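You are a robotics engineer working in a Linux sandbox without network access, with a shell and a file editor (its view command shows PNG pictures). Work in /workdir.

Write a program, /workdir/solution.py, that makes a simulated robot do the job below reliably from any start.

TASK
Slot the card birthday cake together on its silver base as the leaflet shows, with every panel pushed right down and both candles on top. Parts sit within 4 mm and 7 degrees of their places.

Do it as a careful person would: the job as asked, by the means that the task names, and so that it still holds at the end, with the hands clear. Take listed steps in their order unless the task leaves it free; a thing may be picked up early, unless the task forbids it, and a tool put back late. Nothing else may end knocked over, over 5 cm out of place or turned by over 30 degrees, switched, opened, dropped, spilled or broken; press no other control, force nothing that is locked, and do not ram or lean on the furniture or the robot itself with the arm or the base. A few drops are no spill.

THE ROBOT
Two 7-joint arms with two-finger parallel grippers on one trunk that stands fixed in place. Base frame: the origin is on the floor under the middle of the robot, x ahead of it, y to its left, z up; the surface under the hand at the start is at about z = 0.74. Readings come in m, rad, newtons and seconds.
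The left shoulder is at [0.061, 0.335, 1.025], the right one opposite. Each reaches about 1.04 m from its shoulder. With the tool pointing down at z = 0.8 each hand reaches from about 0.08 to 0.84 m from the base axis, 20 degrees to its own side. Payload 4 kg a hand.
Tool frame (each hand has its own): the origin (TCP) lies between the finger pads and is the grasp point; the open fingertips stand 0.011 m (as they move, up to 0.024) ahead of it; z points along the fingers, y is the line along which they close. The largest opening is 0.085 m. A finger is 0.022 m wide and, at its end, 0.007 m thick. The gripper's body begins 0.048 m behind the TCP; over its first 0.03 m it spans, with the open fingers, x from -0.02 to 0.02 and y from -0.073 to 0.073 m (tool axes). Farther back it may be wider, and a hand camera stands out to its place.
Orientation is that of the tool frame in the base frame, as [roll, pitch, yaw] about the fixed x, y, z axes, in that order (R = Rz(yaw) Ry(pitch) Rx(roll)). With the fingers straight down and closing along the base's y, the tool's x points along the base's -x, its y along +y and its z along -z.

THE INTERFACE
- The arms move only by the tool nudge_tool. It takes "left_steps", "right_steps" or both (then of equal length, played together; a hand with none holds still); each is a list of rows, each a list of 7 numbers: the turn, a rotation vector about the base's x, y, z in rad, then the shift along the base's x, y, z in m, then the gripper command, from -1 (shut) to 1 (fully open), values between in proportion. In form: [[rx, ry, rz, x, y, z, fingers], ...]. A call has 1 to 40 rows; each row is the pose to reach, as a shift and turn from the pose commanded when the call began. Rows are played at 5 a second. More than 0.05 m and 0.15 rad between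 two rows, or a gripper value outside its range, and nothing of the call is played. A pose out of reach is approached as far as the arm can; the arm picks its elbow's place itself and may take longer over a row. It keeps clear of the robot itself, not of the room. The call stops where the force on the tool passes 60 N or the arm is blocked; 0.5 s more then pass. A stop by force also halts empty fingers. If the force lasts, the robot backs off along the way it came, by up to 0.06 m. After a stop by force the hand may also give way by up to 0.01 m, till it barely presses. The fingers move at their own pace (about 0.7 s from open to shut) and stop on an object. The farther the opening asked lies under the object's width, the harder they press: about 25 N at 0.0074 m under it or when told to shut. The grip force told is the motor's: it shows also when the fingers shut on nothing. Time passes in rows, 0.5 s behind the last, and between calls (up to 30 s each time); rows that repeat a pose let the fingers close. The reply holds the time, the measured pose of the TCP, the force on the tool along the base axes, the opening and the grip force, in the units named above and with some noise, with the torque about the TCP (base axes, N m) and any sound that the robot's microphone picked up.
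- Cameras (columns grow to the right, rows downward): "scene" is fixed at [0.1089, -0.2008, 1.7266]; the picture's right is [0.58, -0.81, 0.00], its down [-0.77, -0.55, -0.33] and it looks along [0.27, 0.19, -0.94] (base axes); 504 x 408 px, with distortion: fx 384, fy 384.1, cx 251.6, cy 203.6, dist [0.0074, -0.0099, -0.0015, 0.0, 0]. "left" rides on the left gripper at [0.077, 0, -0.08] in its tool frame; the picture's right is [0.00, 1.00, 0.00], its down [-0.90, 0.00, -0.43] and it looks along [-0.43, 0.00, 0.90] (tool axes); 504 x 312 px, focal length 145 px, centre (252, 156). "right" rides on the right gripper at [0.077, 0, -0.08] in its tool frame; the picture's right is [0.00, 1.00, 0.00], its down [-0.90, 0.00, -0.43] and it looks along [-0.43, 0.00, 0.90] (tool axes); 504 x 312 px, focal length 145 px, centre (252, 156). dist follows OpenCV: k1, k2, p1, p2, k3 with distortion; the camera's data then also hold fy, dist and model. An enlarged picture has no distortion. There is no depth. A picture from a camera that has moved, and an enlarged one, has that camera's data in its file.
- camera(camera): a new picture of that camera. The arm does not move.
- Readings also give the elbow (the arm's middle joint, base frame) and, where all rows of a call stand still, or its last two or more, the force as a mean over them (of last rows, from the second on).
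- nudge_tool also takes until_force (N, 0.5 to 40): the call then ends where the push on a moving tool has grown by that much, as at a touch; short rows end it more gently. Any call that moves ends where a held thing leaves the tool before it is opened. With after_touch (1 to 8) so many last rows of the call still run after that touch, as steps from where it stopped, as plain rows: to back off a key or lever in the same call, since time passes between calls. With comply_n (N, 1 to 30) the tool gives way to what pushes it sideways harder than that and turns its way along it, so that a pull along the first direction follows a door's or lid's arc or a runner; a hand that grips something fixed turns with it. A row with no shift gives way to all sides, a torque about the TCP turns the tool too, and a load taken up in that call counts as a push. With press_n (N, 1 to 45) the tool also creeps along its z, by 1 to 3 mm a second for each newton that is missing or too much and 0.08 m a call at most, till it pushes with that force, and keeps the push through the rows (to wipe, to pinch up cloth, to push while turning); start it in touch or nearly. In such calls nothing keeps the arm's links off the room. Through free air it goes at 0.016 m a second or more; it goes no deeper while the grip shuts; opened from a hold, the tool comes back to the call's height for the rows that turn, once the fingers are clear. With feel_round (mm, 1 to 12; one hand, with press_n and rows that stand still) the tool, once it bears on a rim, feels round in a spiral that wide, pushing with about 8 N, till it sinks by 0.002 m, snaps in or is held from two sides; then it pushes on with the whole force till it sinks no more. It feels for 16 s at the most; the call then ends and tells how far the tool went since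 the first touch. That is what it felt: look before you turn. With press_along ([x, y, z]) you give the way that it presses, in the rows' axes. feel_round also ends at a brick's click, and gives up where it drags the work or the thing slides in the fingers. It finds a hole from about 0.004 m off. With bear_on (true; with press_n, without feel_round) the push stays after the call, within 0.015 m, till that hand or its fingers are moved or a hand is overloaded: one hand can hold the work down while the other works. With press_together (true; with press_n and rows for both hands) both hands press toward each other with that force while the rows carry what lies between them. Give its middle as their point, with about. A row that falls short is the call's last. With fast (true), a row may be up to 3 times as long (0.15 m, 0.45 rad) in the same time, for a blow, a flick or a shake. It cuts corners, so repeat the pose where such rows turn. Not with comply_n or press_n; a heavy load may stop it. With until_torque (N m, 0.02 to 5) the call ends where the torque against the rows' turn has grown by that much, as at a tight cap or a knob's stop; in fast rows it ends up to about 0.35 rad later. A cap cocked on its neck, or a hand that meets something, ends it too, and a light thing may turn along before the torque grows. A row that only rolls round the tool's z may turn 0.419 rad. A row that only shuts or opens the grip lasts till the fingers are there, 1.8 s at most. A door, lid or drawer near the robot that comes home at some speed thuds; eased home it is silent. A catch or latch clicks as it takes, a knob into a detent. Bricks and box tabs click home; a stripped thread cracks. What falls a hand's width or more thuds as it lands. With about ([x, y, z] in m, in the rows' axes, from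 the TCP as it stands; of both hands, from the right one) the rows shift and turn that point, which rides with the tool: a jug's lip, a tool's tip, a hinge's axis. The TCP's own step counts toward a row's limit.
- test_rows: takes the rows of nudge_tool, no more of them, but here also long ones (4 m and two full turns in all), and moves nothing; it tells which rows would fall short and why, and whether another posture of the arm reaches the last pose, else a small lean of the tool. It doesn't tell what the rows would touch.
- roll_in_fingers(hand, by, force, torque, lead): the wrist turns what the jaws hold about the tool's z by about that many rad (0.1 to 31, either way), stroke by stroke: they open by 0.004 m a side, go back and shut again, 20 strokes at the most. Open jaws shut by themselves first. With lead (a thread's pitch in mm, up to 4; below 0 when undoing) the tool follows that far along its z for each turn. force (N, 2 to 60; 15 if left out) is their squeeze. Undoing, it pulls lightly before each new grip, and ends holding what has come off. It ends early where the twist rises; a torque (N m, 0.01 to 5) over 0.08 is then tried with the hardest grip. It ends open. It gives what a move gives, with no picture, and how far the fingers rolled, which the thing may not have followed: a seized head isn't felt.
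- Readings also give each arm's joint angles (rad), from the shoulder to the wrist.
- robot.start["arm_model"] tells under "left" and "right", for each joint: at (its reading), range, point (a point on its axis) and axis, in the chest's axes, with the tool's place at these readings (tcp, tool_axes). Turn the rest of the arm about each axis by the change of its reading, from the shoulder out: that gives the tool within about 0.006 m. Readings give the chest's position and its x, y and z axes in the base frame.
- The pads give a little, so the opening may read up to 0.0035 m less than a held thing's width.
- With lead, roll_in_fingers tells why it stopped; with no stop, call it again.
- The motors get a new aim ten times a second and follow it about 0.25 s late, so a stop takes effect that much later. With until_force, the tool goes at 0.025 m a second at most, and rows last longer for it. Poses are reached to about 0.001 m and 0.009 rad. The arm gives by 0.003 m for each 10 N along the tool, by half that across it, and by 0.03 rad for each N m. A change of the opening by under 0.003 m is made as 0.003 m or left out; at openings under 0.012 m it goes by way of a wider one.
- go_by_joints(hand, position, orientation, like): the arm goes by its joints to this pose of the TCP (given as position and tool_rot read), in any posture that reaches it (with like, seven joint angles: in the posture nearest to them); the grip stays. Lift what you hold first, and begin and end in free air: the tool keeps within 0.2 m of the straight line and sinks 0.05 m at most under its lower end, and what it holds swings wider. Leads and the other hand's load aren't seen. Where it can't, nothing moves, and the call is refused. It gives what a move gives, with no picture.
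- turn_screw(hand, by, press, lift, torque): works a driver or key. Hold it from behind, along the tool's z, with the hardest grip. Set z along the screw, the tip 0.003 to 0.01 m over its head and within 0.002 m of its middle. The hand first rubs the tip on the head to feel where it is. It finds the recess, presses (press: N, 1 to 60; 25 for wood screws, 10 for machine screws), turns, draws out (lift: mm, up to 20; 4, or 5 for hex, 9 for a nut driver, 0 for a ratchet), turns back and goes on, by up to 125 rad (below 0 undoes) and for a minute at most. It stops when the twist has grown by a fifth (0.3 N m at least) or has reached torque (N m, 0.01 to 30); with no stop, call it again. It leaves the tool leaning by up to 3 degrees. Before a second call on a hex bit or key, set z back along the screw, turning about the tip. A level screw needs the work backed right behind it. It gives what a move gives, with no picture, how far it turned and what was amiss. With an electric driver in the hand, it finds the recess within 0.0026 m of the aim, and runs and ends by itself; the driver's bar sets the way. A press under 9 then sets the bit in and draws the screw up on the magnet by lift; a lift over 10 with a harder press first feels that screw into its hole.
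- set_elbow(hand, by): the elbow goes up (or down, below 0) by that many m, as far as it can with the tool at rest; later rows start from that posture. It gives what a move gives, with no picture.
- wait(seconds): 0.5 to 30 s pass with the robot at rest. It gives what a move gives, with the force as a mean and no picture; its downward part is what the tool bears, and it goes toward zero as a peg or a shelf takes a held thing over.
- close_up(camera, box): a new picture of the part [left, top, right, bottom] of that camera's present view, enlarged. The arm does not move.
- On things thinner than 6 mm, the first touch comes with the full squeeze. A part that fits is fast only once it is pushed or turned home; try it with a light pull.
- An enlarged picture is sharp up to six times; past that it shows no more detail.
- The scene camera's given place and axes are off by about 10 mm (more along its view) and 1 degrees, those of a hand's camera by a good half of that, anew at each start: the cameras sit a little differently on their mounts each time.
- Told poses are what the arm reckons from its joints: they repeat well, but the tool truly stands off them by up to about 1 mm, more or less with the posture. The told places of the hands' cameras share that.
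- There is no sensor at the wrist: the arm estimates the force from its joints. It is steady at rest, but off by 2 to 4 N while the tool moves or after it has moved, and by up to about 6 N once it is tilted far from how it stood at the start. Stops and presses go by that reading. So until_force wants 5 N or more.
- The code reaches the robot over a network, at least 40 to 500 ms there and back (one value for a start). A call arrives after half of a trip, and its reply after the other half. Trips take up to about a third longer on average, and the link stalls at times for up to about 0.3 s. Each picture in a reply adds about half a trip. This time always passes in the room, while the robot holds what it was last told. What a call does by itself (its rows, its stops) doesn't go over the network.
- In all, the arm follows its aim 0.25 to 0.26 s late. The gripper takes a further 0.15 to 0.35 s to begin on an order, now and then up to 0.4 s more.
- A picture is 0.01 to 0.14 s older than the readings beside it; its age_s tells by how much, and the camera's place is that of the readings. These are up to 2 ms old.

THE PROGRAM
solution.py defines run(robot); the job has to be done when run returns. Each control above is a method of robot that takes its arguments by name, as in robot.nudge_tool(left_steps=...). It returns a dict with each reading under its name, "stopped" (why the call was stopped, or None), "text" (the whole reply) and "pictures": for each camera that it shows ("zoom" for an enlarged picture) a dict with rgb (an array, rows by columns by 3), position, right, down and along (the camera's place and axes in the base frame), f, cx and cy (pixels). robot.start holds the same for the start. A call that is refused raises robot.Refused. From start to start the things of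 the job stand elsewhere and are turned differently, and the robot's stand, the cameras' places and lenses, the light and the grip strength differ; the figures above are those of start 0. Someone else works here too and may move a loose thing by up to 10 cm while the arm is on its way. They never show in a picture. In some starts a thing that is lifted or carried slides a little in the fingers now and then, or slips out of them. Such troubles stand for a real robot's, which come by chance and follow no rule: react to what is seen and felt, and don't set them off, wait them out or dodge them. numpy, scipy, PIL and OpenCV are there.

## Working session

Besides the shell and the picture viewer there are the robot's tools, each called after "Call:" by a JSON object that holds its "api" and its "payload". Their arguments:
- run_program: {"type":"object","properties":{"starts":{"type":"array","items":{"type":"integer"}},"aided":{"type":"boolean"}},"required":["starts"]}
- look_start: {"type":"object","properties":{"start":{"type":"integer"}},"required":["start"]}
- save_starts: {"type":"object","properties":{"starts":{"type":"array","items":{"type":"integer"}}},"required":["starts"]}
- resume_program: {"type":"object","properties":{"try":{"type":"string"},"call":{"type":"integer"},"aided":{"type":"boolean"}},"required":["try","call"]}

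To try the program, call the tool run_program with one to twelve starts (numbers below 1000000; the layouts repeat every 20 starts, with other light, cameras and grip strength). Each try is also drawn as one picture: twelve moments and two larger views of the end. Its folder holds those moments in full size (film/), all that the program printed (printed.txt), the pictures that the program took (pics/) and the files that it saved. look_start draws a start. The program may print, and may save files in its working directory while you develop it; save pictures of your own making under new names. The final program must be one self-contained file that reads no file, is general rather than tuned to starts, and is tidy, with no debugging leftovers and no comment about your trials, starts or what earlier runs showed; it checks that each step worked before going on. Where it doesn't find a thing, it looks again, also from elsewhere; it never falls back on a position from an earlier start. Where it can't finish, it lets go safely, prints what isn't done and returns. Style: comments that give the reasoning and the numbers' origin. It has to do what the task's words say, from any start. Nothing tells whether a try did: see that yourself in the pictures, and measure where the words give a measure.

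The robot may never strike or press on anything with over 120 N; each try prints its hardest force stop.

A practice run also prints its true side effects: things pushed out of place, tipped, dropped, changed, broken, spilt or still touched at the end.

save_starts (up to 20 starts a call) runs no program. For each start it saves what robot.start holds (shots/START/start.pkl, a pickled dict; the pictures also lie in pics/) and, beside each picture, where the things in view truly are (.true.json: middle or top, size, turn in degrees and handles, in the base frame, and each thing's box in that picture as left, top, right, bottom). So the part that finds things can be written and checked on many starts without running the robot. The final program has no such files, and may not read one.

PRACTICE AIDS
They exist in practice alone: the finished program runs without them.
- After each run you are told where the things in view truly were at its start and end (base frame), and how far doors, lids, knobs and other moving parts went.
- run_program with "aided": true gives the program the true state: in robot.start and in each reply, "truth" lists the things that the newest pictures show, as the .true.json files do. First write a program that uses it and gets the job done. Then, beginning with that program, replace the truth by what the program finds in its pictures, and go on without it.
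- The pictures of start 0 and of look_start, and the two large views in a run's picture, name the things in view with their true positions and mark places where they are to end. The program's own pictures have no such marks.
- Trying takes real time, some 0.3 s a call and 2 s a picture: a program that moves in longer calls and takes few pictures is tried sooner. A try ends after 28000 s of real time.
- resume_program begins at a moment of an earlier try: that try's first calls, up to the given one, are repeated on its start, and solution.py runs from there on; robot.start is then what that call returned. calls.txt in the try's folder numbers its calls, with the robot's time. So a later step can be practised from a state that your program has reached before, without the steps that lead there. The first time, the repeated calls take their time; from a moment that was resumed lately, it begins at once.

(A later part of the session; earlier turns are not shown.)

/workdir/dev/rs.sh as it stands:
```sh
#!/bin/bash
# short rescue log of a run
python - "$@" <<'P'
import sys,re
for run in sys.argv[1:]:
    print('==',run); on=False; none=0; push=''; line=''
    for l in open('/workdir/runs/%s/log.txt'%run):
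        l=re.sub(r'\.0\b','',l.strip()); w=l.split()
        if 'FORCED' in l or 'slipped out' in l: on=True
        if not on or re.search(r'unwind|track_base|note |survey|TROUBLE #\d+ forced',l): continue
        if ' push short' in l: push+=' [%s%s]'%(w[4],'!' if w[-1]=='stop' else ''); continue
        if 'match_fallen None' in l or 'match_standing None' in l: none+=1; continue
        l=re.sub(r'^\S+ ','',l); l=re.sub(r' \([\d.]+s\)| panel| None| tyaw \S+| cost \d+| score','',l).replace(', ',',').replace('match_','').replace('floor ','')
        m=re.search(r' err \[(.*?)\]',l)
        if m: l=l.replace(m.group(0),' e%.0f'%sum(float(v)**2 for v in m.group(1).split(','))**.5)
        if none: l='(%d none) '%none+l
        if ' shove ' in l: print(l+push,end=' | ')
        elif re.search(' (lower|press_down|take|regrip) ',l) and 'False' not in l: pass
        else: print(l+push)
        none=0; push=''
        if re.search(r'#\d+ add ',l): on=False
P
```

```bash
cd /workdir && ls && wc -l src/*.py && cat build.sh && dev/rs.sh 051_start40 051_start47 | tail -80
```

```text
build.sh
cases
dev
old
pics
runs
shots
solution.py
src
start0
view
  205 src/a_head.py
  219 src/b_see.py
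  267 src/c_parts.py
  140 src/d_hand.py
  192 src/e_push.py
  696 src/f_job.py
 1719 total
#!/bin/bash
# build.sh [dev]
cd /workdir
if [ "$1" = dev ]; then cat src/*.py dev/wrap.py > solution.py; else cat src/*.py > solution.py; fi
python -c "import ast;ast.parse(open('solution.py').read())" && wc -l solution.py
== 051_start40
TROUBLE #189 it slipped out of the fingers
#193 fallen at [520,-236,760] up -146 tilt 88 0.83 e2 ttilt 90
#202 shove right [565,-311,763] -> [544,-253] True goal [497,-188] [2] [0.3] [0.6] [0.7] [0.1] | #204 fallen at [513,-224,753] up -146 tilt 90 0.78 e3 ttilt 90
#213 shove right [460,-190,751] -> [519,-150] True goal [552,-201] [2.9] [0.4] [0.3] [0.6] [2.5!] | #215 fallen at [536,-212,753] up -169 tilt 90 0.79 e3 ttilt 90
#224 shove right [595,-266,751] -> [539,-262] True goal [513,-198] [2.9] [0.4] [0.5] [0.5] [1.4] | #226 fallen at [512,-206,754] up 168 tilt 88 0.78 e3 ttilt 90
#233 shove right [547,-265,751] -> [533,-262] True goal [509,-205] [3] [0.4] [1.5] | #235 fallen at [497,-203,754] up -180 tilt 88 0.82 e3 ttilt 90
#243 shove right [441,-174,751] -> [536,-149] True goal [552,-197] [3.1!] [0.1] [0.1] [1.9] | #245 fallen at [524,-204,754] up 166 tilt 90 0.80 e3 ttilt 90
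#252 shove right [558,-261,751] -> [543,-253] True goal [520,-199] [2.9] [0.4] [0.5] | #254 fallen at [518,-200,753] up 161 tilt 90 0.78 e3 ttilt 90
#262 shove right [473,-248,751] -> [482,-224] True goal [527,-187] [2.8] [0.3] [0.4] [0.7] | #264 fallen at [526,-186,753] up 155 tilt 90 0.80 e3 ttilt 90
#272 shove right [552,-243,751] -> [450,-223] True goal [472,-179] [3.1] [0.4] [0.3] [1.7] | #274 fallen at [508,-176,753] up 141 tilt 92 0.81 e2 ttilt 90
#282 shove right [467,-138,751] -> [494,-151] True goal [525,-187] [2.8] [0.4] [0.5] [2.8!] | #284 fallen at [520,-183,753] up 140 tilt 90 0.80 e3 ttilt 90
#294 shove right [530,-244,751] -> [462,-211] True goal [486,-165] [2.7] [0.3] [0.5] [0.5] [0.4] [0.7!] | #296 fallen at [493,-162,753] up 106 tilt 90 0.80 e3 ttilt 90
#308 shove right [578,-145,751] -> [446,-183] True goal [367,-196] [3] [0.4] [0.3] [0.6] [0.4] [0.2] [0.4] [0.7] | #310 fallen at [365,-192,753] up 101 tilt 90 0.80 e3 ttilt 90
#318 shove right [454,-184,751] -> [422,-182] True goal [342,-192] [2.9] [0.4] [0.6] [0.5] | #320 fallen at [343,-191,753] up 99 tilt 90 0.83 e3 ttilt 90
#327 scoop True right width 2.4 [-0.5]
#330 held from guess [-2.4,-0.1,-0.4] tilt -3.3 e2 ttilt 4
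#336 retrieve medium cream True
STOP #337 stopped in row 5 (right hand): the held thing left the tool; the commanded pose is now the measured one
TROUBLE #337 it slipped out of the fingers
(22 none) #383 retrieve medium cream False
#387 standing from guess [-1.6,0.2,0] yaw -89.6 e1 ttilt 0
#403 add medium cream
FORCED DROP #617 row 9 of 16 at [482,-66,914]
(15 none) #660 fallen at [486,-105,777] up 60 tilt 132 0.79 e2 ttilt 5
(4 none) #672 fallen at [486,-106,778] up 59 tilt 122 0.68 e2 ttilt 5
#674 fallen at [486,-106,778] up 59 tilt 144 0.82 e2 ttilt 5
#681 shove right [427,-75,766] -> [439,-78] False goal [490,-107] [-0.2] [-0] [-0] | (6 none) #695 fallen at [488,-107,779] up -124 tilt 138 0.48 e3 ttilt 0
(2 none) #701 fallen at [488,-108,777] up 59 tilt 144 0.80 e3 ttilt 0
#703 fallen at [489,-107,778] up -123 tilt 144 0.49 e3 ttilt 0
(16 none) TROUBLE #740 it is out of sight
(22 none) #801 retrieve low cream False
(6 none) #819 standing from guess [-1.9,0.8,0] yaw -89.9 e2 ttilt 0
#835 add low cream
== 051_start47
FORCED DROP #155 row 4 of 16 at [624,-184,968]
#160 fallen at [612,-223,783] up -176 tilt 28 0.76 e1 ttilt 28
#166 pinch True right width 2.3 [0.2]
#169 held from guess [-1.3,0.5,-0.4] tilt -0.1 e2 ttilt 0
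#175 retrieve tall cream True
#187 add tall cream
FORCED DROP #256 row 13 of 16 at [548,-42,913]
(3 none) #267 fallen at [549,-61,776] up 82 tilt 146 0.82 e3 ttilt 9
(3 none) #277 fallen at [549,-61,780] up 90 tilt 142 0.72 e1 ttilt 9
(13 none) #313 fallen at [550,-60,777] up 83 tilt 114 0.82 e2 ttilt 9
#315 fallen at [550,-61,777] up 83 tilt 138 0.86 e2 ttilt 9
(7 none) #334 retrieve low cream False
#337 press_down low cream False [-0.3]
(47 none) #464 fallen at [550,-62,780] up 86 tilt 8 0.81 e1 ttilt 9
(3 none) #474 fallen at [550,-61,777] up 83 tilt 132 0.83 e2 ttilt 9
(13 none) REFUSED go_by_joints it found no way there; nothing moved
(4 none) REFUSED go_by_joints it found no way there; nothing moved
REFUSED go_by_joints it found no way there; nothing moved
(10 none) REFUSED go_by_joints it found no way there; nothing moved
(1 none) REFUSED go_by_joints it found no way there; nothing moved
REFUSED go_by_joints it found no way there; nothing moved
REFUSED go_by_joints it found no way there; nothing moved
(4 none) REFUSED go_by_joints it found no way there; nothing moved
REFUSED go_by_joints it found no way there; nothing moved
(2 none) REFUSED go_by_joints it found no way there; nothing moved
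(6 none) REFUSED go_by_joints it found no way there; nothing moved
REFUSED go_by_joints it found no way there; nothing moved
(8 none) REFUSED go_by_joints it found no way there; nothing moved
REFUSED go_by_joints it found no way there; nothing moved
REFUSED go_by_joints it found no way there; nothing moved
REFUSED go_by_joints it found no way there; nothing moved
REFUSED go_by_joints it found no way there; nothing moved
REFUSED go_by_joints it found no way there; nothing moved
REFUSED go_by_joints it found no way there; nothing moved
(2 none) #656 retrieve low cream False
TROUBLE #656 the low cream was not found
```

```bash
cd /workdir && cat src/a_head.py src/b_see.py
```

```text
"""Slot the card birthday cake together on its silver base.

The leaflet's order: the five pink panels go into the base's slots, tallest first; the five
cream panels go crosswise into the pink ones; the two candles go on the tall pink panel.

The slots leave 0.3 mm a side, far less than the cameras are mounted to, so each hand's camera
is first calibrated on the base. Then, part by part, one hand finds and takes the part, the
other hand's camera measures how it lies in the fingers, and the first hand feels it into its
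place and pushes it down till the height shows that it is home.

Lengths are in m and angles in rad. Sizes of the kit were measured in close-up pictures.
"""
import itertools
from contextlib import suppress
from dataclasses import dataclass
from functools import partial

import cv2
import numpy as np
from scipy import ndimage
from scipy.optimize import least_squares
from scipy.spatial import cKDTree
from scipy.spatial.transform import Rotation

MM = 0.001
QUARTER = np.pi / 2
X, Y, Z = np.eye(3)


class Trouble(Exception):
    """A step did not work."""


class Slipped(Trouble):
    """The part is not in the fingers."""


# ---------------------------------------------------------------------------------- geometry

def length(vector):
    return np.linalg.norm(vector, axis=-1)


def turn(vector):
    return Rotation.from_rotvec(vector).as_matrix()


def turn_between(R_from, R_to):
    return Rotation.from_matrix(R_to @ R_from.T).as_rotvec()


class Pose:
    """A rigid frame: its origin p and its axes, the columns of R. Calling it maps points."""

    def __init__(self, p=(0, 0, 0), R=np.eye(3)):
        self.p, self.R = np.array(p, float), np.array(R, float)

    def __mul__(self, other):
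        return Pose(self(other.p), self.R @ other.R)

    def __call__(self, points):
        return np.asarray(points) @ self.R.T + self.p

    def inverse(self):
        return Pose(-self.p @ self.R, self.R.T)

    def shifted(self, by):
        return Pose(self.p + by, self.R)

    def at_height(self, z):
        return self.shifted(Z * (z - self.p[2]))

    def varied(self, change):
        """This frame shifted by change[:3] and turned by change[3:], both in its own axes."""
        return self * Pose(change[:3], turn(change[3:]))

    @property
    def yaw(self):
        return np.arctan2(self.R[1, 0], self.R[0, 0])


def upright(p, yaw=0.0):
    return Pose(p, turn(Z * yaw))


def nearest_yaw(yaw, wanted):
    """The parts look the same after half a turn: the equal yaw that is nearest to the wanted."""
    return yaw + np.pi * round((wanted - yaw) / np.pi)


def grid(centre, half, step):
    """A level square of points round the centre; its rows go along x, its columns along y."""
    count = round(half / step)
    ticks = np.arange(-count, count + 1) * step
    return np.asarray(centre) + ticks[:, None, None] * X + ticks[None, :, None] * Y


def flat(points):
    """Points seen from above, as complex numbers: multiplying turns them."""
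    return points[..., 0] + 1j * points[..., 1]


def unflat(spots):
    return np.stack([spots.real, spots.imag, 0 * spots.real], axis=-1)


def corners(low, high):
    return np.array(list(itertools.product(*zip(low, high))))


# ----------------------------------------------------------------------------------- the kit
# The base's frame lies in the middle of its top, with the slots along its y. A part's frame
# has x along the card and z up; it lies in the middle of the edge that the part stands on
# (a pink panel's tab reaches below it).

TABLE = 0.74
BOARD_THICKNESS = 10 * MM
BASE_RADIUS, BASE_THICKNESS = 85 * MM, 12 * MM
SLOTS = np.array([0, 30, -30, 58, -58]) * MM      # in the leaflet's order; slits lie alike
SLOT_LENGTH, SLOT_WIDTH = 50.8 * MM, 2.6 * MM
CARD = 2 * MM
TAB, TAB_WIDTH = 9 * MM, 50 * MM
HOLDER, HOLDER_DEPTH = 12 * MM, 22 * MM           # the blocks that the parts wait in

TIER_TOPS = np.array([34, 62, 88]) * MM
DOT_HEIGHTS = np.array([15.5, 43.5, 69.5]) * MM
DOT_RADIUS = 1.35 * MM
ICING = 8.5 * MM                                  # the printed band along each tier's top
# Width and number of printed dots of each tier, from the bottom up.
TALL = ((148 * MM, 14), (102 * MM, 10), (50 * MM, 5))
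MEDIUM = ((135.3 * MM, 13), (82.5 * MM, 8))
LOW = ((91.9 * MM, 9),)

CANDLE_WIDTH, CANDLE_HEIGHT = 16 * MM, 54 * MM
CANDLE_BODY = 41 * MM                             # the teal part, under the flame
NOTCH_OFFSET, NOTCH_SEAT = 15 * MM, 73 * MM       # where a candle's foot ends on the tall pink
NOTCH_CATCH = 7 * MM

# How far off a part may be, along the card and across it, and still find its way in (measured
# by trying: tabs and slits have slanted corners, but the base's slots have none).
PLAY = {"pink": (2 * MM, 0.6 * MM), "cream": (2.5 * MM, 1.3 * MM), "teal": (1.6 * MM, MM)}


@dataclass(eq=False)
class Part:
    name: str
    colour: str
    tiers: tuple
    width: float
    height: float
    tab: float
    place: Pose          # where it belongs, in the base's frame
    catch: float         # how far over that place it first meets its slot
    release: float       # how far over that place the fingers let go
    grip_along: float    # the fingers' place along the card
    grip_depth: float    # how far the fingertips reach down from its top

    def box(self, margin):
        """Corners of a box round the part, in its own frame."""
        half = self.width / 2 + margin
        return corners([-half, -margin, -self.tab - margin], [half, margin, self.height + margin])

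    def holder(self):
        """Points all over the top of the block that it waits in."""
        points = grid(Z * (HOLDER - self.tab), 40 * MM, MM)
        return points[(abs(points[..., 0]) < self.width / 2 + 6 * MM)
                      & (abs(points[..., 1]) < HOLDER_DEPTH / 2)]

    def outline(self):
        """Points round the part's edge, 2 mm apart; their mean is near its centre of mass."""
        widths = [width for width, _ in self.tiers] or [self.width]
        levels = [0, *TIER_TOPS[:len(widths) - 1], self.height]
        side = [(TAB_WIDTH / 2, 0, -self.tab), (TAB_WIDTH / 2, 0, 0)] if self.tab else []
        side += [(width / 2, 0, z) for k, width in enumerate(widths) for z in levels[k:k + 2]]
        ring = np.array(side + [(-x, y, z) for x, y, z in side[::-1]] + side[:1])
        return np.vstack([np.linspace(a, b, round(length(b - a) / (2 * MM)), endpoint=False)
                          for a, b in zip(ring, ring[1:])])


def leaflet():
    """The twelve parts in the order of the leaflet's steps.

    The fingers' knuckles begin 39 mm behind the tips and must stay over the next panel, which
    is up to 28 mm taller. So a panel is let go a little high, and then pushed down. A cream
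    panel is held 15 mm off its middle, where the 22 mm wide fingers pass between two pink ones.
    A candle is held by its body, and let go just short of its seat: a push would bend the pink
    panel, which springs back and tips the candles.
    """
    sizes = [("tall", TALL)] + 2 * [("medium", MEDIUM)] + 2 * [("low", LOW)]
    pinks, creams = [], []
    for (size, tiers), offset in zip(sizes, SLOTS):
        width, height = tiers[0][0], TIER_TOPS[len(tiers) - 1]
        pinks.append(Part(f"{size} pink panel", "pink", tiers, width, height, TAB,
                          upright(X * offset, QUARTER), catch=TAB, release=4 * MM,
                          grip_along=0, grip_depth=15 * MM))
        creams.append(Part(f"{size} cream panel", "cream", tiers, width, height, 0,
                           upright(Y * offset), catch=height, release=7 * MM,
                           grip_along=15 * MM, grip_depth=17 * MM))
    candles = [Part("candle", "teal", (), CANDLE_WIDTH, CANDLE_HEIGHT, 0,
                    upright([0, side * NOTCH_OFFSET, NOTCH_SEAT]), catch=NOTCH_CATCH,
                    release=1.5 * MM, grip_along=0, grip_depth=26 * MM)
               for side in (-1, 1)]
    return pinks + creams + candles


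# ---------------------------------------------------------------------------------- pictures

class View:
    """A picture and the camera that took it; mount is the camera's error on its hand."""

    def __init__(self, picture, mount=Pose()):
        axes = np.array([picture[k] for k in ("right", "down", "along")], float).T
        self.told = Pose(picture["position"], Rotation.from_matrix(axes).as_matrix())
        self.camera = self.told * mount
        self.f = picture["f"]
        self.centre = np.array([picture["cx"], picture["cy"]]) - 0.5    # in pixel indices
        self.rgb = np.asarray(picture["rgb"], np.float32)

    def project(self, points, camera=None):
        local = (camera or self.camera).inverse()(points)
        return self.centre + self.f * local[..., :2] / np.maximum(local[..., 2:], 1e-6)

    def rays(self, pixels):
        return np.insert((pixels - self.centre) / self.f, 2, 1, axis=-1)

    def onto_plane(self, pixels, point, normal):
        rays = self.rays(pixels) @ self.camera.R.T
        reach = ((point - self.camera.p) @ normal) / (rays @ normal)
        return self.camera.p + rays * reach[..., None]

    def sample(self, channel, points, outside=np.nan):
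        """The channel's values where these points show."""
        u, v = np.moveaxis(self.project(points), -1, 0)
        return ndimage.map_coordinates(channel, [v, u], order=1, cval=outside)

    def ratio(self, a, b):
        """Log ratio of two colours, the same in light and shade; the 8 calms dark pixels."""
        a, b = (self.rgb[..., "rgb".index(name)] + 8 for name in (a, b))
        return np.log(a / b)

    def brightness(self):
        """Red light without the gamma, so that a blurred edge lies at half height."""
        return (self.rgb[..., 0] / 255) ** 2.2

    def board(self):
        """1 on the blue board (blue over red: 0.7 and more), 0 on the rest (0.3 and less)."""
        return ramp(self.ratio("b", "r"), 0.4, 0.65)

    def pink(self):
        """Only the pink card has less green than both red and blue."""
        return ramp(np.minimum(self.ratio("r", "g"), self.ratio("b", "g")), 0.03, 0.13)

    def brown(self):
        """Red over green is 0.5 on the brown icing and about 0 on the cream card."""
        return ramp(self.ratio("r", "g"), 0.15, 0.3) * (1 - self.pink())

    def teal(self):
        """Green over the other two is 0.32 on a candle and 0.03 on the board; flames are red."""
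        green = (self.ratio("g", "r") + self.ratio("g", "b")) / 2
        return ramp(green, 0.08, 0.28) * ramp(self.ratio("g", "r"), 0, 0.3)


def ramp(value, low, high):
    return np.clip((value - low) / (high - low), 0, 1)


def fit_pose(pose, misfit, freedom, noise=0.2):
    """Robust fit of misfits in mm; freedom is how far each of the six changes may go (0: not)."""
    free = np.flatnonzero(freedom)
    scale = np.asarray(freedom, float)[free]

    def varied(x):
        change = np.zeros(6)
        change[free] = x * scale
        return pose.varied(change)

    fit = least_squares(lambda x: np.r_[misfit(varied(x)), noise * x], np.zeros(len(free)),
                        loss="soft_l1", f_scale=noise)
    return varied(fit.x)


@dataclass
class Edges:
    """Edge points of a flat thing (in its own frame) and the pixels where they were seen."""
    view: View
    points: np.ndarray
    normals: np.ndarray
    face: np.ndarray
    pixels: np.ndarray

    def misfit(self, pose, camera=None):
        """How far each edge lies from where the pose puts it, in mm."""
        camera = pose.inverse() * (camera or self.view.camera)
        rays = self.view.rays(self.pixels) @ camera.R.T
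        reach = ((self.points - camera.p) @ self.face) / (rays @ self.face)
        seen = camera.p + rays * reach[:, None]
        return ((seen - self.points) * self.normals).sum(axis=1) / MM

    def agreeing(self, pose, within=0.5):
        return (abs(self.misfit(pose)) < within).sum()


def find_edges(view, channel, least, pose, outline, reach):
    """Look along each normal of the outline for the steepest fall, of at least that height."""
    points, normals, face = outline
    steps, step = np.linspace(-reach, reach, 41, retstep=True)
    profiles = view.sample(channel, pose(points[:, None] + normals[:, None] * steps[:, None]))
    blur = max(1.5, 0.4 * MM / step)              # about a pixel
    fall = ndimage.gaussian_filter1d(profiles, blur, axis=1, order=1, mode="nearest")
    fall *= -blur * np.sqrt(2 * np.pi)            # a sharp step now reads as its height
    seen = np.isfinite(fall).all(axis=1)
    fall = np.nan_to_num(fall)
    best = fall.argmax(axis=1)
    seen &= (best > 0) & (best < len(steps) - 1) & (fall.max(axis=1) > least)
    before, peak, after = (fall[seen, best[seen] + k] for k in (-1, 0, 1))
    offset = steps[best[seen]] + step / 2 * (before - after) / (before - 2 * peak + after - 1e-9)
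    pixels = view.project(pose(points[seen] + normals[seen] * offset[:, None]))
    return Edges(view, points[seen], normals[seen], face, pixels)


def fit_outline(view, channel, least, pose, outline, freedom, reaches):
    """Draw the pose onto the outline's edges, searching less widely each time."""
    for reach in reaches:
        edges = find_edges(view, channel, least, pose, outline, reach)
        if len(edges.points) >= 8:
            pose = fit_pose(pose, edges.misfit, freedom)
    return pose, edges


# -------------------------------------------------------------------------- seeing the base

BASE_BOX = corners([-0.1, -0.1, 0], [0.1, 0.1, 0])
BASE_CONTRAST = 0.04      # the shaded silver is still this much brighter than board and slots
DISC_SCORE = 0.35         # an empty base scores about 0.9, one with panels on it 0.5


def base_outline(slots=()):
    """The rim (120 points) and these slots; normals point from the bright top into the dark."""
    angles = np.linspace(0, 2 * np.pi, 120, endpoint=False)
    normals = list(np.c_[np.cos(angles), np.sin(angles), 0 * angles])
    points = [normal * BASE_RADIUS for normal in normals]
    for x, side in itertools.product(slots, (-1, 1)):
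        for y in np.linspace(-0.42, 0.42, 8) * SLOT_LENGTH:
            points.append([x + side * SLOT_WIDTH / 2, y, 0])
            normals.append(-side * X)
        points.append([x, side * SLOT_LENGTH / 2, 0])
        normals.append(-side * Y)
    return np.array(points), np.array(normals), Z


def spot_base(view, near, radius):
    """Middle of the best disc of the base's size with blue board all round it, and its score."""
    step, ring = 2 * MM, 16 * MM
    places = grid(near, radius + BASE_RADIUS + ring, step)
    board = view.sample(view.board(), places, outside=0.5)
    beyond = length(grid([0, 0, 0], BASE_RADIUS + ring, step)) - BASE_RADIUS
    outer, inner = (beyond > step) & (beyond < ring), (beyond < -step) & (beyond > -ring)
    score = cv2.filter2D(board, -1, (outer / outer.sum() - inner / inner.sum()).astype(np.float32))
    best = np.unravel_index(score.argmax(), score.shape)
    return places[best], score[best]


def slot_yaw(view, base, slots):
    """The turn of the base, from where it is thought to be, at which its slots look darkest."""
    along = np.linspace(-0.4, 0.4, 9) * SLOT_LENGTH
    lines = (slots[:, None, None] * X + along[:, None] * Y).reshape(-1, 3)
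    widened = ndimage.minimum_filter(view.brightness(), 5)
    yaws = np.radians(np.arange(-90, 90))
    light = [view.sample(widened, base(lines @ turn(Z * yaw).T), outside=1).mean() for yaw in yaws]
    return yaws[np.argmin(ndimage.gaussian_filter1d(light, 1.5, mode="wrap"))]


def empty_base_edges(view, near):
    """Rim and slots of the empty base in a picture from a camera that is not yet calibrated.

    Such a camera may be 0.02 m and 0.03 rad off, so all six changes are left free.
    """
    light = view.brightness()
    base = upright(spot_base(view, near.p, 0.03)[0], near.yaw)
    base, _ = fit_outline(view, light, BASE_CONTRAST, base, base_outline(),
                          [0.02, 0.02, 0.02, 0.01, 0.01, 0], [20 * MM, 8 * MM, 4 * MM, 2 * MM])
    base = base.varied([0, 0, 0, 0, 0, slot_yaw(view, base, SLOTS)])
    base, edges = fit_outline(view, light, BASE_CONTRAST, base, base_outline(SLOTS),
                              [0.02, 0.02, 0.02, 0.03, 0.03, 0.03], [2.8 * MM, 1.4 * MM, 1.4 * MM])
    return upright(base.p, base.yaw), edges


def fit_mount(sightings, base):
    """The camera's mount and the level base that explain all the sightings, and the misfits."""
    def poses(x):
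        return Pose().varied(x[:6]), base.varied([*x[6:9], 0, 0, x[9]])

    def misfit(x):
        mount, place = poses(x)
        return np.concatenate([edges.misfit(place, edges.view.told * mount) for edges in sightings])

    spread = np.repeat([0.01, 0.02], 3)           # how far mounts are said to be off
    fit = least_squares(lambda x: np.r_[misfit(x), 0.2 * x[:6] / spread], np.zeros(10),
                        loss="soft_l1", f_scale=0.2, x_scale=MM)
    return *poses(fit.x), misfit(fit.x)


def track_base(view, base, slots):
    """The base near its last place, by its rim and its empty slots; None if it isn't there.

    With all panels in, half of the rim's 120 points still show.
    """
    light = view.brightness()
    base, rim = fit_outline(view, light, BASE_CONTRAST, base, base_outline(),
                            [5 * MM, 5 * MM, 0, 0, 0, 0], [5 * MM, 2 * MM])
    if rim.agreeing(base) < 35:
        return None
    if not len(slots):
        return base
    for turned in (0, slot_yaw(view, base, slots)):
        fitted, edges = fit_outline(view, light, BASE_CONTRAST, base.varied([0, 0, 0, 0, 0, turned]),
                                    base_outline(slots), [2 * MM, 2 * MM, 0, 0, 0, 0.02],
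                                    [2 * MM, 1.4 * MM])
        on_slots = length(edges.points) < BASE_RADIUS - MM
        if (abs(edges.misfit(fitted)[on_slots]) < 0.5).sum() > 12 * len(slots):     # of 18 each
            return fitted
    return None
```

```bash
cd /workdir && cat src/c_parts.py
```

```text
# -------------------------------------------------------------------------- seeing the parts

def board_area(view, places):
    """Which of a grid's places lie within the outline of the largest blue patch."""
    labels, count = ndimage.label(view.sample(view.board(), places, outside=0) > 0.5)
    if not count:
        raise Trouble("the board is not in view")
    largest = labels == 1 + np.bincount(labels.ravel())[1:].argmax()
    hull = cv2.convexHull(np.argwhere(largest.T))
    return cv2.fillConvexPoly(np.zeros(labels.shape, np.uint8), hull, 1) > 0


def survey(view, base, part):
    """Rough poses of what may be this part on the board, the likeliest first.

    A candle is a teal patch. A panel is a long patch that is not blue, within the board's
    outline, and pink or not; its length tells its size well enough to sort by.
    """
    step = 1.5 * MM
    level = base.p + Z * (part.height / 2 - BASE_THICKNESS)
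    places = grid(level, 0.48, step)
    on_board = ndimage.binary_erosion(board_area(view, places), iterations=4)
    # Whatever is seen through the space over the base belongs to the cake.
    sight = (view.camera.p - places) / (view.camera.p[2] - level[2])
    for height in np.linspace(0, NOTCH_SEAT + CANDLE_HEIGHT, 5):
        passes = places + sight * (base.p[2] + height - level[2])
        on_board &= length(passes[..., :2] - base.p[:2]) > BASE_RADIUS * (1 - 5 * height) + 5 * MM

    thing = view.teal() if part.colour == "teal" else 1 - view.board()
    labels, count = ndimage.label(on_board & (view.sample(thing, places, outside=0) > 0.5),
                                  np.ones((3, 3)))
    pink = view.sample(view.pink(), places, outside=0)
    found = []
    for label in 1 + np.flatnonzero(np.bincount(labels.ravel())[1:] * step ** 2 > 30 * MM ** 2):
        patch = labels == label
        points = places[patch]
        way = np.linalg.eigh(np.cov(points.T))[1][:, -1]
        along = (points - points.mean(axis=0)) @ way
        middle = points.mean(axis=0) + way * (along.max() + along.min()) / 2
        foot = middle + Z * (part.tab - part.height / 2)
        if part.colour == "teal":
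            found.append((-len(points), upright(foot, QUARTER)))
        elif np.ptp(along) > 0.6 * part.width and (pink[patch].mean() > 0.15) == (part.colour == "pink"):
            # Of two alike the farther goes first: that frees the nearer one's face to be seen.
            doubt = abs(np.ptp(along) - part.width) - 0.1 * middle[0]
            found.append((doubt, upright(foot, np.arctan2(way[1], way[0]))))
    # Patches farther to the side are cut by the picture's edge.
    return [pose for _, pose in sorted(found, key=lambda entry: entry[0])
            if abs(pose.p[1] - view.camera.p[1]) < 0.41]


def dot_rows(part):
    """The panel's printed dots, tier by tier, less those that a slit cuts.

    Slits go half way through the height at their place: from above on pink panels, from below
    on cream ones.
    """
    widths = np.array([width for width, _ in part.tiers])
    slits = SLOTS[abs(SLOTS) < part.width / 2]
    slit_ends = np.array([TIER_TOPS[(widths > 2 * abs(x)).sum() - 1] / 2 for x in slits])
    rows = []
    for (width, count), z in zip(part.tiers, DOT_HEIGHTS):
        cuts = z + DOT_RADIUS > slit_ends if part.colour == "pink" else z - DOT_RADIUS < slit_ends
        xs = (np.arange(count) - (count - 1) / 2) * width / count
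        whole = (abs(xs[:, None] - slits[cuts]) > DOT_RADIUS + SLOT_WIDTH / 2).all(axis=1)
        rows.append(xs[whole, None] * X + z * Z)
    return rows


def find_dots(view, distance):
    """Pixels of small red blobs (by the Hessian's determinant), for dots at this distance.

    A dot answers with 0.06 even when it is blurred and seen aslant. The red over green of the
    card is about 0 or more, that of the board's grid, which has the dots' pitch, under -0.3.
    """
    sigma = max(1.0, 0.65 * DOT_RADIUS * view.f / distance)
    red, uu, vv, uv, du, dv = (ndimage.gaussian_filter(view.ratio("r", "g"), sigma, order=order)
                               for order in ((0, 0), (0, 2), (2, 0), (1, 1), (0, 1), (1, 0)))
    det = uu * vv - uv ** 2
    blob = np.sqrt(np.maximum(det, 0)) * sigma ** 2 * (uu < 0)
    peak = (blob == ndimage.maximum_filter(blob, 2 * int(sigma) + 3)) & (blob > 0.03) & (red > -0.1)
    v, u = np.nonzero(peak)
    to_summit = np.c_[(uv * dv - vv * du)[peak], (uv * du - uu * dv)[peak]] / det[peak][:, None]
    order = np.argsort(-blob[peak])
    return (np.c_[u, v] + to_summit)[order[length(to_summit[order]) < 1.2][:200]]


def match_dots(view, rows, guess, normal, freedom, plausible=None):
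    """A panel's pose from these rows of dots, or None. It may have moved square to the normal.

    Any two blobs that lie one pitch apart may be two neighbours in a row. The best few of the
    poses that follow are fitted. Both end dots must show, as a shift by a pitch fits the rest.
    """
    model = np.vstack(rows)
    distance = length(guess(model.mean(axis=0)) - view.camera.p)
    pixels = find_dots(view, distance)
    trials = []
    for row in map(guess, rows):
        along, gaps = row[-1] - row[0], length(np.diff(row, axis=0))
        pitch = gaps.min()
        middles = ((row[1:] + row[:-1]) / 2)[gaps < 1.5 * pitch]
        seen = view.onto_plane(pixels, row[0], normal)
        for i, j in np.argwhere(abs(length(seen[:, None] - seen) - pitch) < 0.07 * pitch):
            way = seen[j] - seen[i]
            R = turn(normal * np.arctan2(np.cross(along, way) @ normal, along @ way))
            trials += [Pose((seen[i] + seen[j]) / 2 - R @ middle, R) * guess for middle in middles]
    trials = list(filter(plausible, trials))
    if not trials:
        return None
    tree, pixel_mm = cKDTree(pixels), distance / view.f / MM

    def nearest(points):
        """The distance in mm from each point to the nearest blob, and that blob."""
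        apart, index = tree.query(view.project(points))
        return apart * pixel_mm, pixels[index]

    doubts = nearest(np.array([pose(model) for pose in trials]))[0].clip(max=2.5).sum(axis=1)
    best, best_share = None, 0.6
    for pose in (trials[k] for k in np.argsort(doubts)[:6]):
        face = model + Y * CARD / 2 * np.sign(pose.inverse()(view.camera.p)[1])
        for limit in (2.5, 1.5, 0.8):
            apart, blobs = nearest(pose(face))
            hit = apart < limit
            pose = fit_pose(pose, lambda p: (view.project(p(face)) - blobs)[hit].ravel() * pixel_mm,
                            freedom, noise=0.1)
        hit = nearest(pose(face))[0] < 0.5
        if hit[0] and hit[len(rows[0]) - 1] and hit.mean() > best_share:
            best, best_share = pose, hit.mean()
    return best


def match_print(view, part, poses):
    """For each pose, how much of the panel's print shows where it puts it, from 0 to 1.

    Each tier ends in a band of icing: white on the pink card, brown on the cream one.
    """
    heights = np.arange(HOLDER + MM / 2, part.height, MM)
    tier = np.searchsorted(TIER_TOPS, heights)
    along = np.array(part.tiers)[tier, :1] * np.linspace(-0.46, 0.46, 16)
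    points = np.array([pose(along[..., None] * X + heights[:, None, None] * Z) for pose in poses])
    icing = TIER_TOPS[tier] - heights < ICING
    pink, brown = view.pink(), view.brown()
    pale = (1 - pink) * (1 - brown) * (1 - view.board())
    card, band = (pink, pale) if part.colour == "pink" else (pale, brown)
    return (view.sample(card, points[:, ~icing], 0).mean(axis=(1, 2))
            * view.sample(band, points[:, icing], 0).mean(axis=(1, 2)))


def candle_outline(camera, low, high):
    """The silhouette of the teal body between two heights, for a camera in the candle's frame."""
    points, normals = [], []
    for side in (-1, 1):
        for z in np.linspace(low + 2 * MM, high - 2 * MM, 14):
            points.append([side * CANDLE_WIDTH / 2, 0, z])
            normals.append(side * X)
        for x in np.linspace(5, 7, 5) * MM:       # beside the slit below and the flame above
            points.append([side * x, 0, low if low == 0 else high])
            normals.append(-Z if low == 0 else Z)
    points, normals = np.array(points), np.array(normals)
    # Where the camera sees the card's cut edge, the silhouette is that of the far face.
    edge_shows = ((camera - points) * normals).sum(axis=1) > 0
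    points[:, 1] = np.where(edge_shows, -1, 1) * np.sign(camera[1]) * CARD / 2
    return points, normals, Y


def match_candle(view, guess, low, high, freedom):
    """The candle's pose from its teal body between two heights, or None.

    A coarse search over the free changes for teal inside the outline and none outside it
    starts the edge fit.
    """
    teal = view.teal()
    outline = points, normals, _ = candle_outline(guess.inverse()(view.camera.p), low, high)
    ticks = [np.linspace(-reach, reach, 15) if reach else [0] for reach in freedom]
    trials = [guess.varied(change) for change in itertools.product(*ticks)]
    inside, outside = (view.sample(teal, np.array([pose(points + normals * by) for pose in trials]), 0)
                       for by in (-2 * MM, 2 * MM))
    pose = trials[(inside - outside).sum(axis=1).argmax()]
    pose, edges = fit_outline(view, teal, 0.3, pose, outline, freedom, [3 * MM, 2 * MM])
    return pose if edges.agreeing(pose, within=0.8) > 0.7 * len(points) else None


def match_standing(view, part, guess):
    """The pose of the part that stands upright within 0.04 m of the guess, or None."""
    if part.tiers:
        pose = match_dots(view, dot_rows(part), guess, Z, [3 * MM, 3 * MM, MM, 0.02, 0.01, 0.05],
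                          lambda trial: length(trial.p - guess.p) < 0.04)
    else:
        places = grid(guess(Z * (HOLDER + CANDLE_BODY) / 2), 0.04, MM)
        teal = ndimage.gaussian_filter(view.sample(view.teal(), places, outside=0), 5)
        middle = Pose(places[np.unravel_index(teal.argmax(), teal.shape)], guess.R)
        pose = match_candle(view, middle.at_height(guess.p[2]), HOLDER + 4 * MM, CANDLE_BODY,
                            [6 * MM, 6 * MM, 0, 0, 0, 1.0])
    # The board's height is known better than the dots tell it.
    return pose and upright(pose(Z * part.height / 2), pose.yaw).at_height(guess.p[2])


def match_held(view, part, guess):
    """The pose of the held part, or None. It can only have slid between the pads' faces."""
    if part.tiers:
        return match_dots(view, dot_rows(part), guess, guess.R[:, 1],
                          [0.01, MM, 0.01, 0.005, 0.1, 0.005],
                          lambda trial: length(trial.p - guess.p) < 0.04
                          and length(turn_between(guess.R, trial.R)) < 0.4)
    return match_candle(view, guess, 0, CANDLE_HEIGHT - part.grip_depth - 2 * MM,
                        [12 * MM, 0, 12 * MM, 0, 0.3, 0])


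def match_fallen(view, part, clutter, standing):
    """The pose of a panel that lies or leans somewhere in the picture, or None.

    Any two blobs may be the ends of its bottom row of dots, unless they lie on one row of a
    standing panel; the row's length then tells their distance. The icing and the other dots tell
    how the panel is rolled round that row, and it can neither reach into what it rests on nor
    float over it.
    """
    rows, outline, to_row = dot_rows(part), part.outline(), Pose(-Z * DOT_HEIGHTS[0])
    row, board = to_row(rows[0]), Z * clutter.board
    distance = length(view.onto_plane(np.array(view.rgb.shape[1::-1]) / 2, board, Z) - view.camera.p)
    pixels = find_dots(view, distance)
    tree, pixel_mm = cKDTree(pixels), distance / view.f / MM

    def nearest(points):
        apart, index = tree.query(view.project(points))
        return (apart * pixel_mm).clip(max=2).mean(axis=-1), pixels[index]

    rays = view.onto_plane(pixels, board, Z) - view.camera.p
    pairs = np.triu(length(rays[:, None] - rays) > np.ptp(row) / 2)       # not seen end on
    for other, pose in standing:
        for z in DOT_HEIGHTS[:len(other.tiers)]:
            along, across, _ = abs(pose.inverse()(view.onto_plane(pixels, pose(Z * z), Z))).T
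            on_row = (along < other.width / 2 + 10 * MM) & (across < 6 * MM)
            pairs &= ~np.outer(on_row, on_row)
    # A row that slopes has its ends at different distances: ratios 3 % apart cover 35 degrees.
    first, last = (rays[k, None] for k in np.nonzero(pairs))
    last = last * 1.03 ** np.arange(-10, 11)[:, None]
    nearer = np.ptp(row) / length(last - first)[..., None]
    first, last = view.camera.p + first * nearer, view.camera.p + last * nearer
    lowest = np.minimum(first, last)[..., 2] - clutter.board
    first, last = (end[(lowest > -0.03) & (lowest < 0.09)] for end in (first, last))
    lines = first[:, None] + (last - first)[:, None] * (row[:, :1] / np.ptp(row) + 0.5)
    # Rows inside of what is known to stand there are those of other panels.
    within = clutter.height(lines, 8 * MM) > lines[..., 2].clip(clutter.board + HOLDER) + 5 * MM
    lines = lines[within.mean(axis=1) < 0.8]
    doubts, blobs = nearest(lines)
    order = np.argsort(doubts)[:(doubts < 1.3).sum()]
    # The best slope of each pair is enough.
    _, firsts = np.unique(blobs[order][:, [0, -1]].reshape(-1, 4), axis=0, return_index=True)

    rolls = [Pose(R=turn(X * roll)) * to_row for roll in np.radians(np.arange(0, 360, 2))]
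    best, best_score = None, 0.35                 # the right pose scores 0.45 to 0.9
    for k in order[np.sort(firsts)[:12]]:
        way = (lines[k, -1] - lines[k, 0]) / np.ptp(row)
        line = upright(lines[k].mean(axis=0), np.angle(flat(way))) * Pose(R=turn(-Y * np.arcsin(way[2])))
        line = fit_pose(line, lambda p: (view.project(p(row)) - blobs[k]).ravel() * pixel_mm,
                        [0.02, 0.02, 0.05, 0, 0.3, 0.05], noise=0.1)
        poses = [line * roll for roll in rolls]
        dots, rims = (np.array([pose(points) for pose in poses]) for points in (np.vstack(rows), outline))
        gaps = rims[..., 2] - clutter.height(rims)
        sunk, afloat = ramp(-gaps, 0, 10 * MM).mean(axis=1), ramp(gaps.min(axis=1), 5 * MM, 40 * MM)
        scores = match_print(view, part, poses) - nearest(dots)[0] / 2 - sunk - afloat
        if scores.max() > best_score:
            best, best_score = poses[scores.argmax()], scores.max()
            match_fallen.score = best_score
    return best
```

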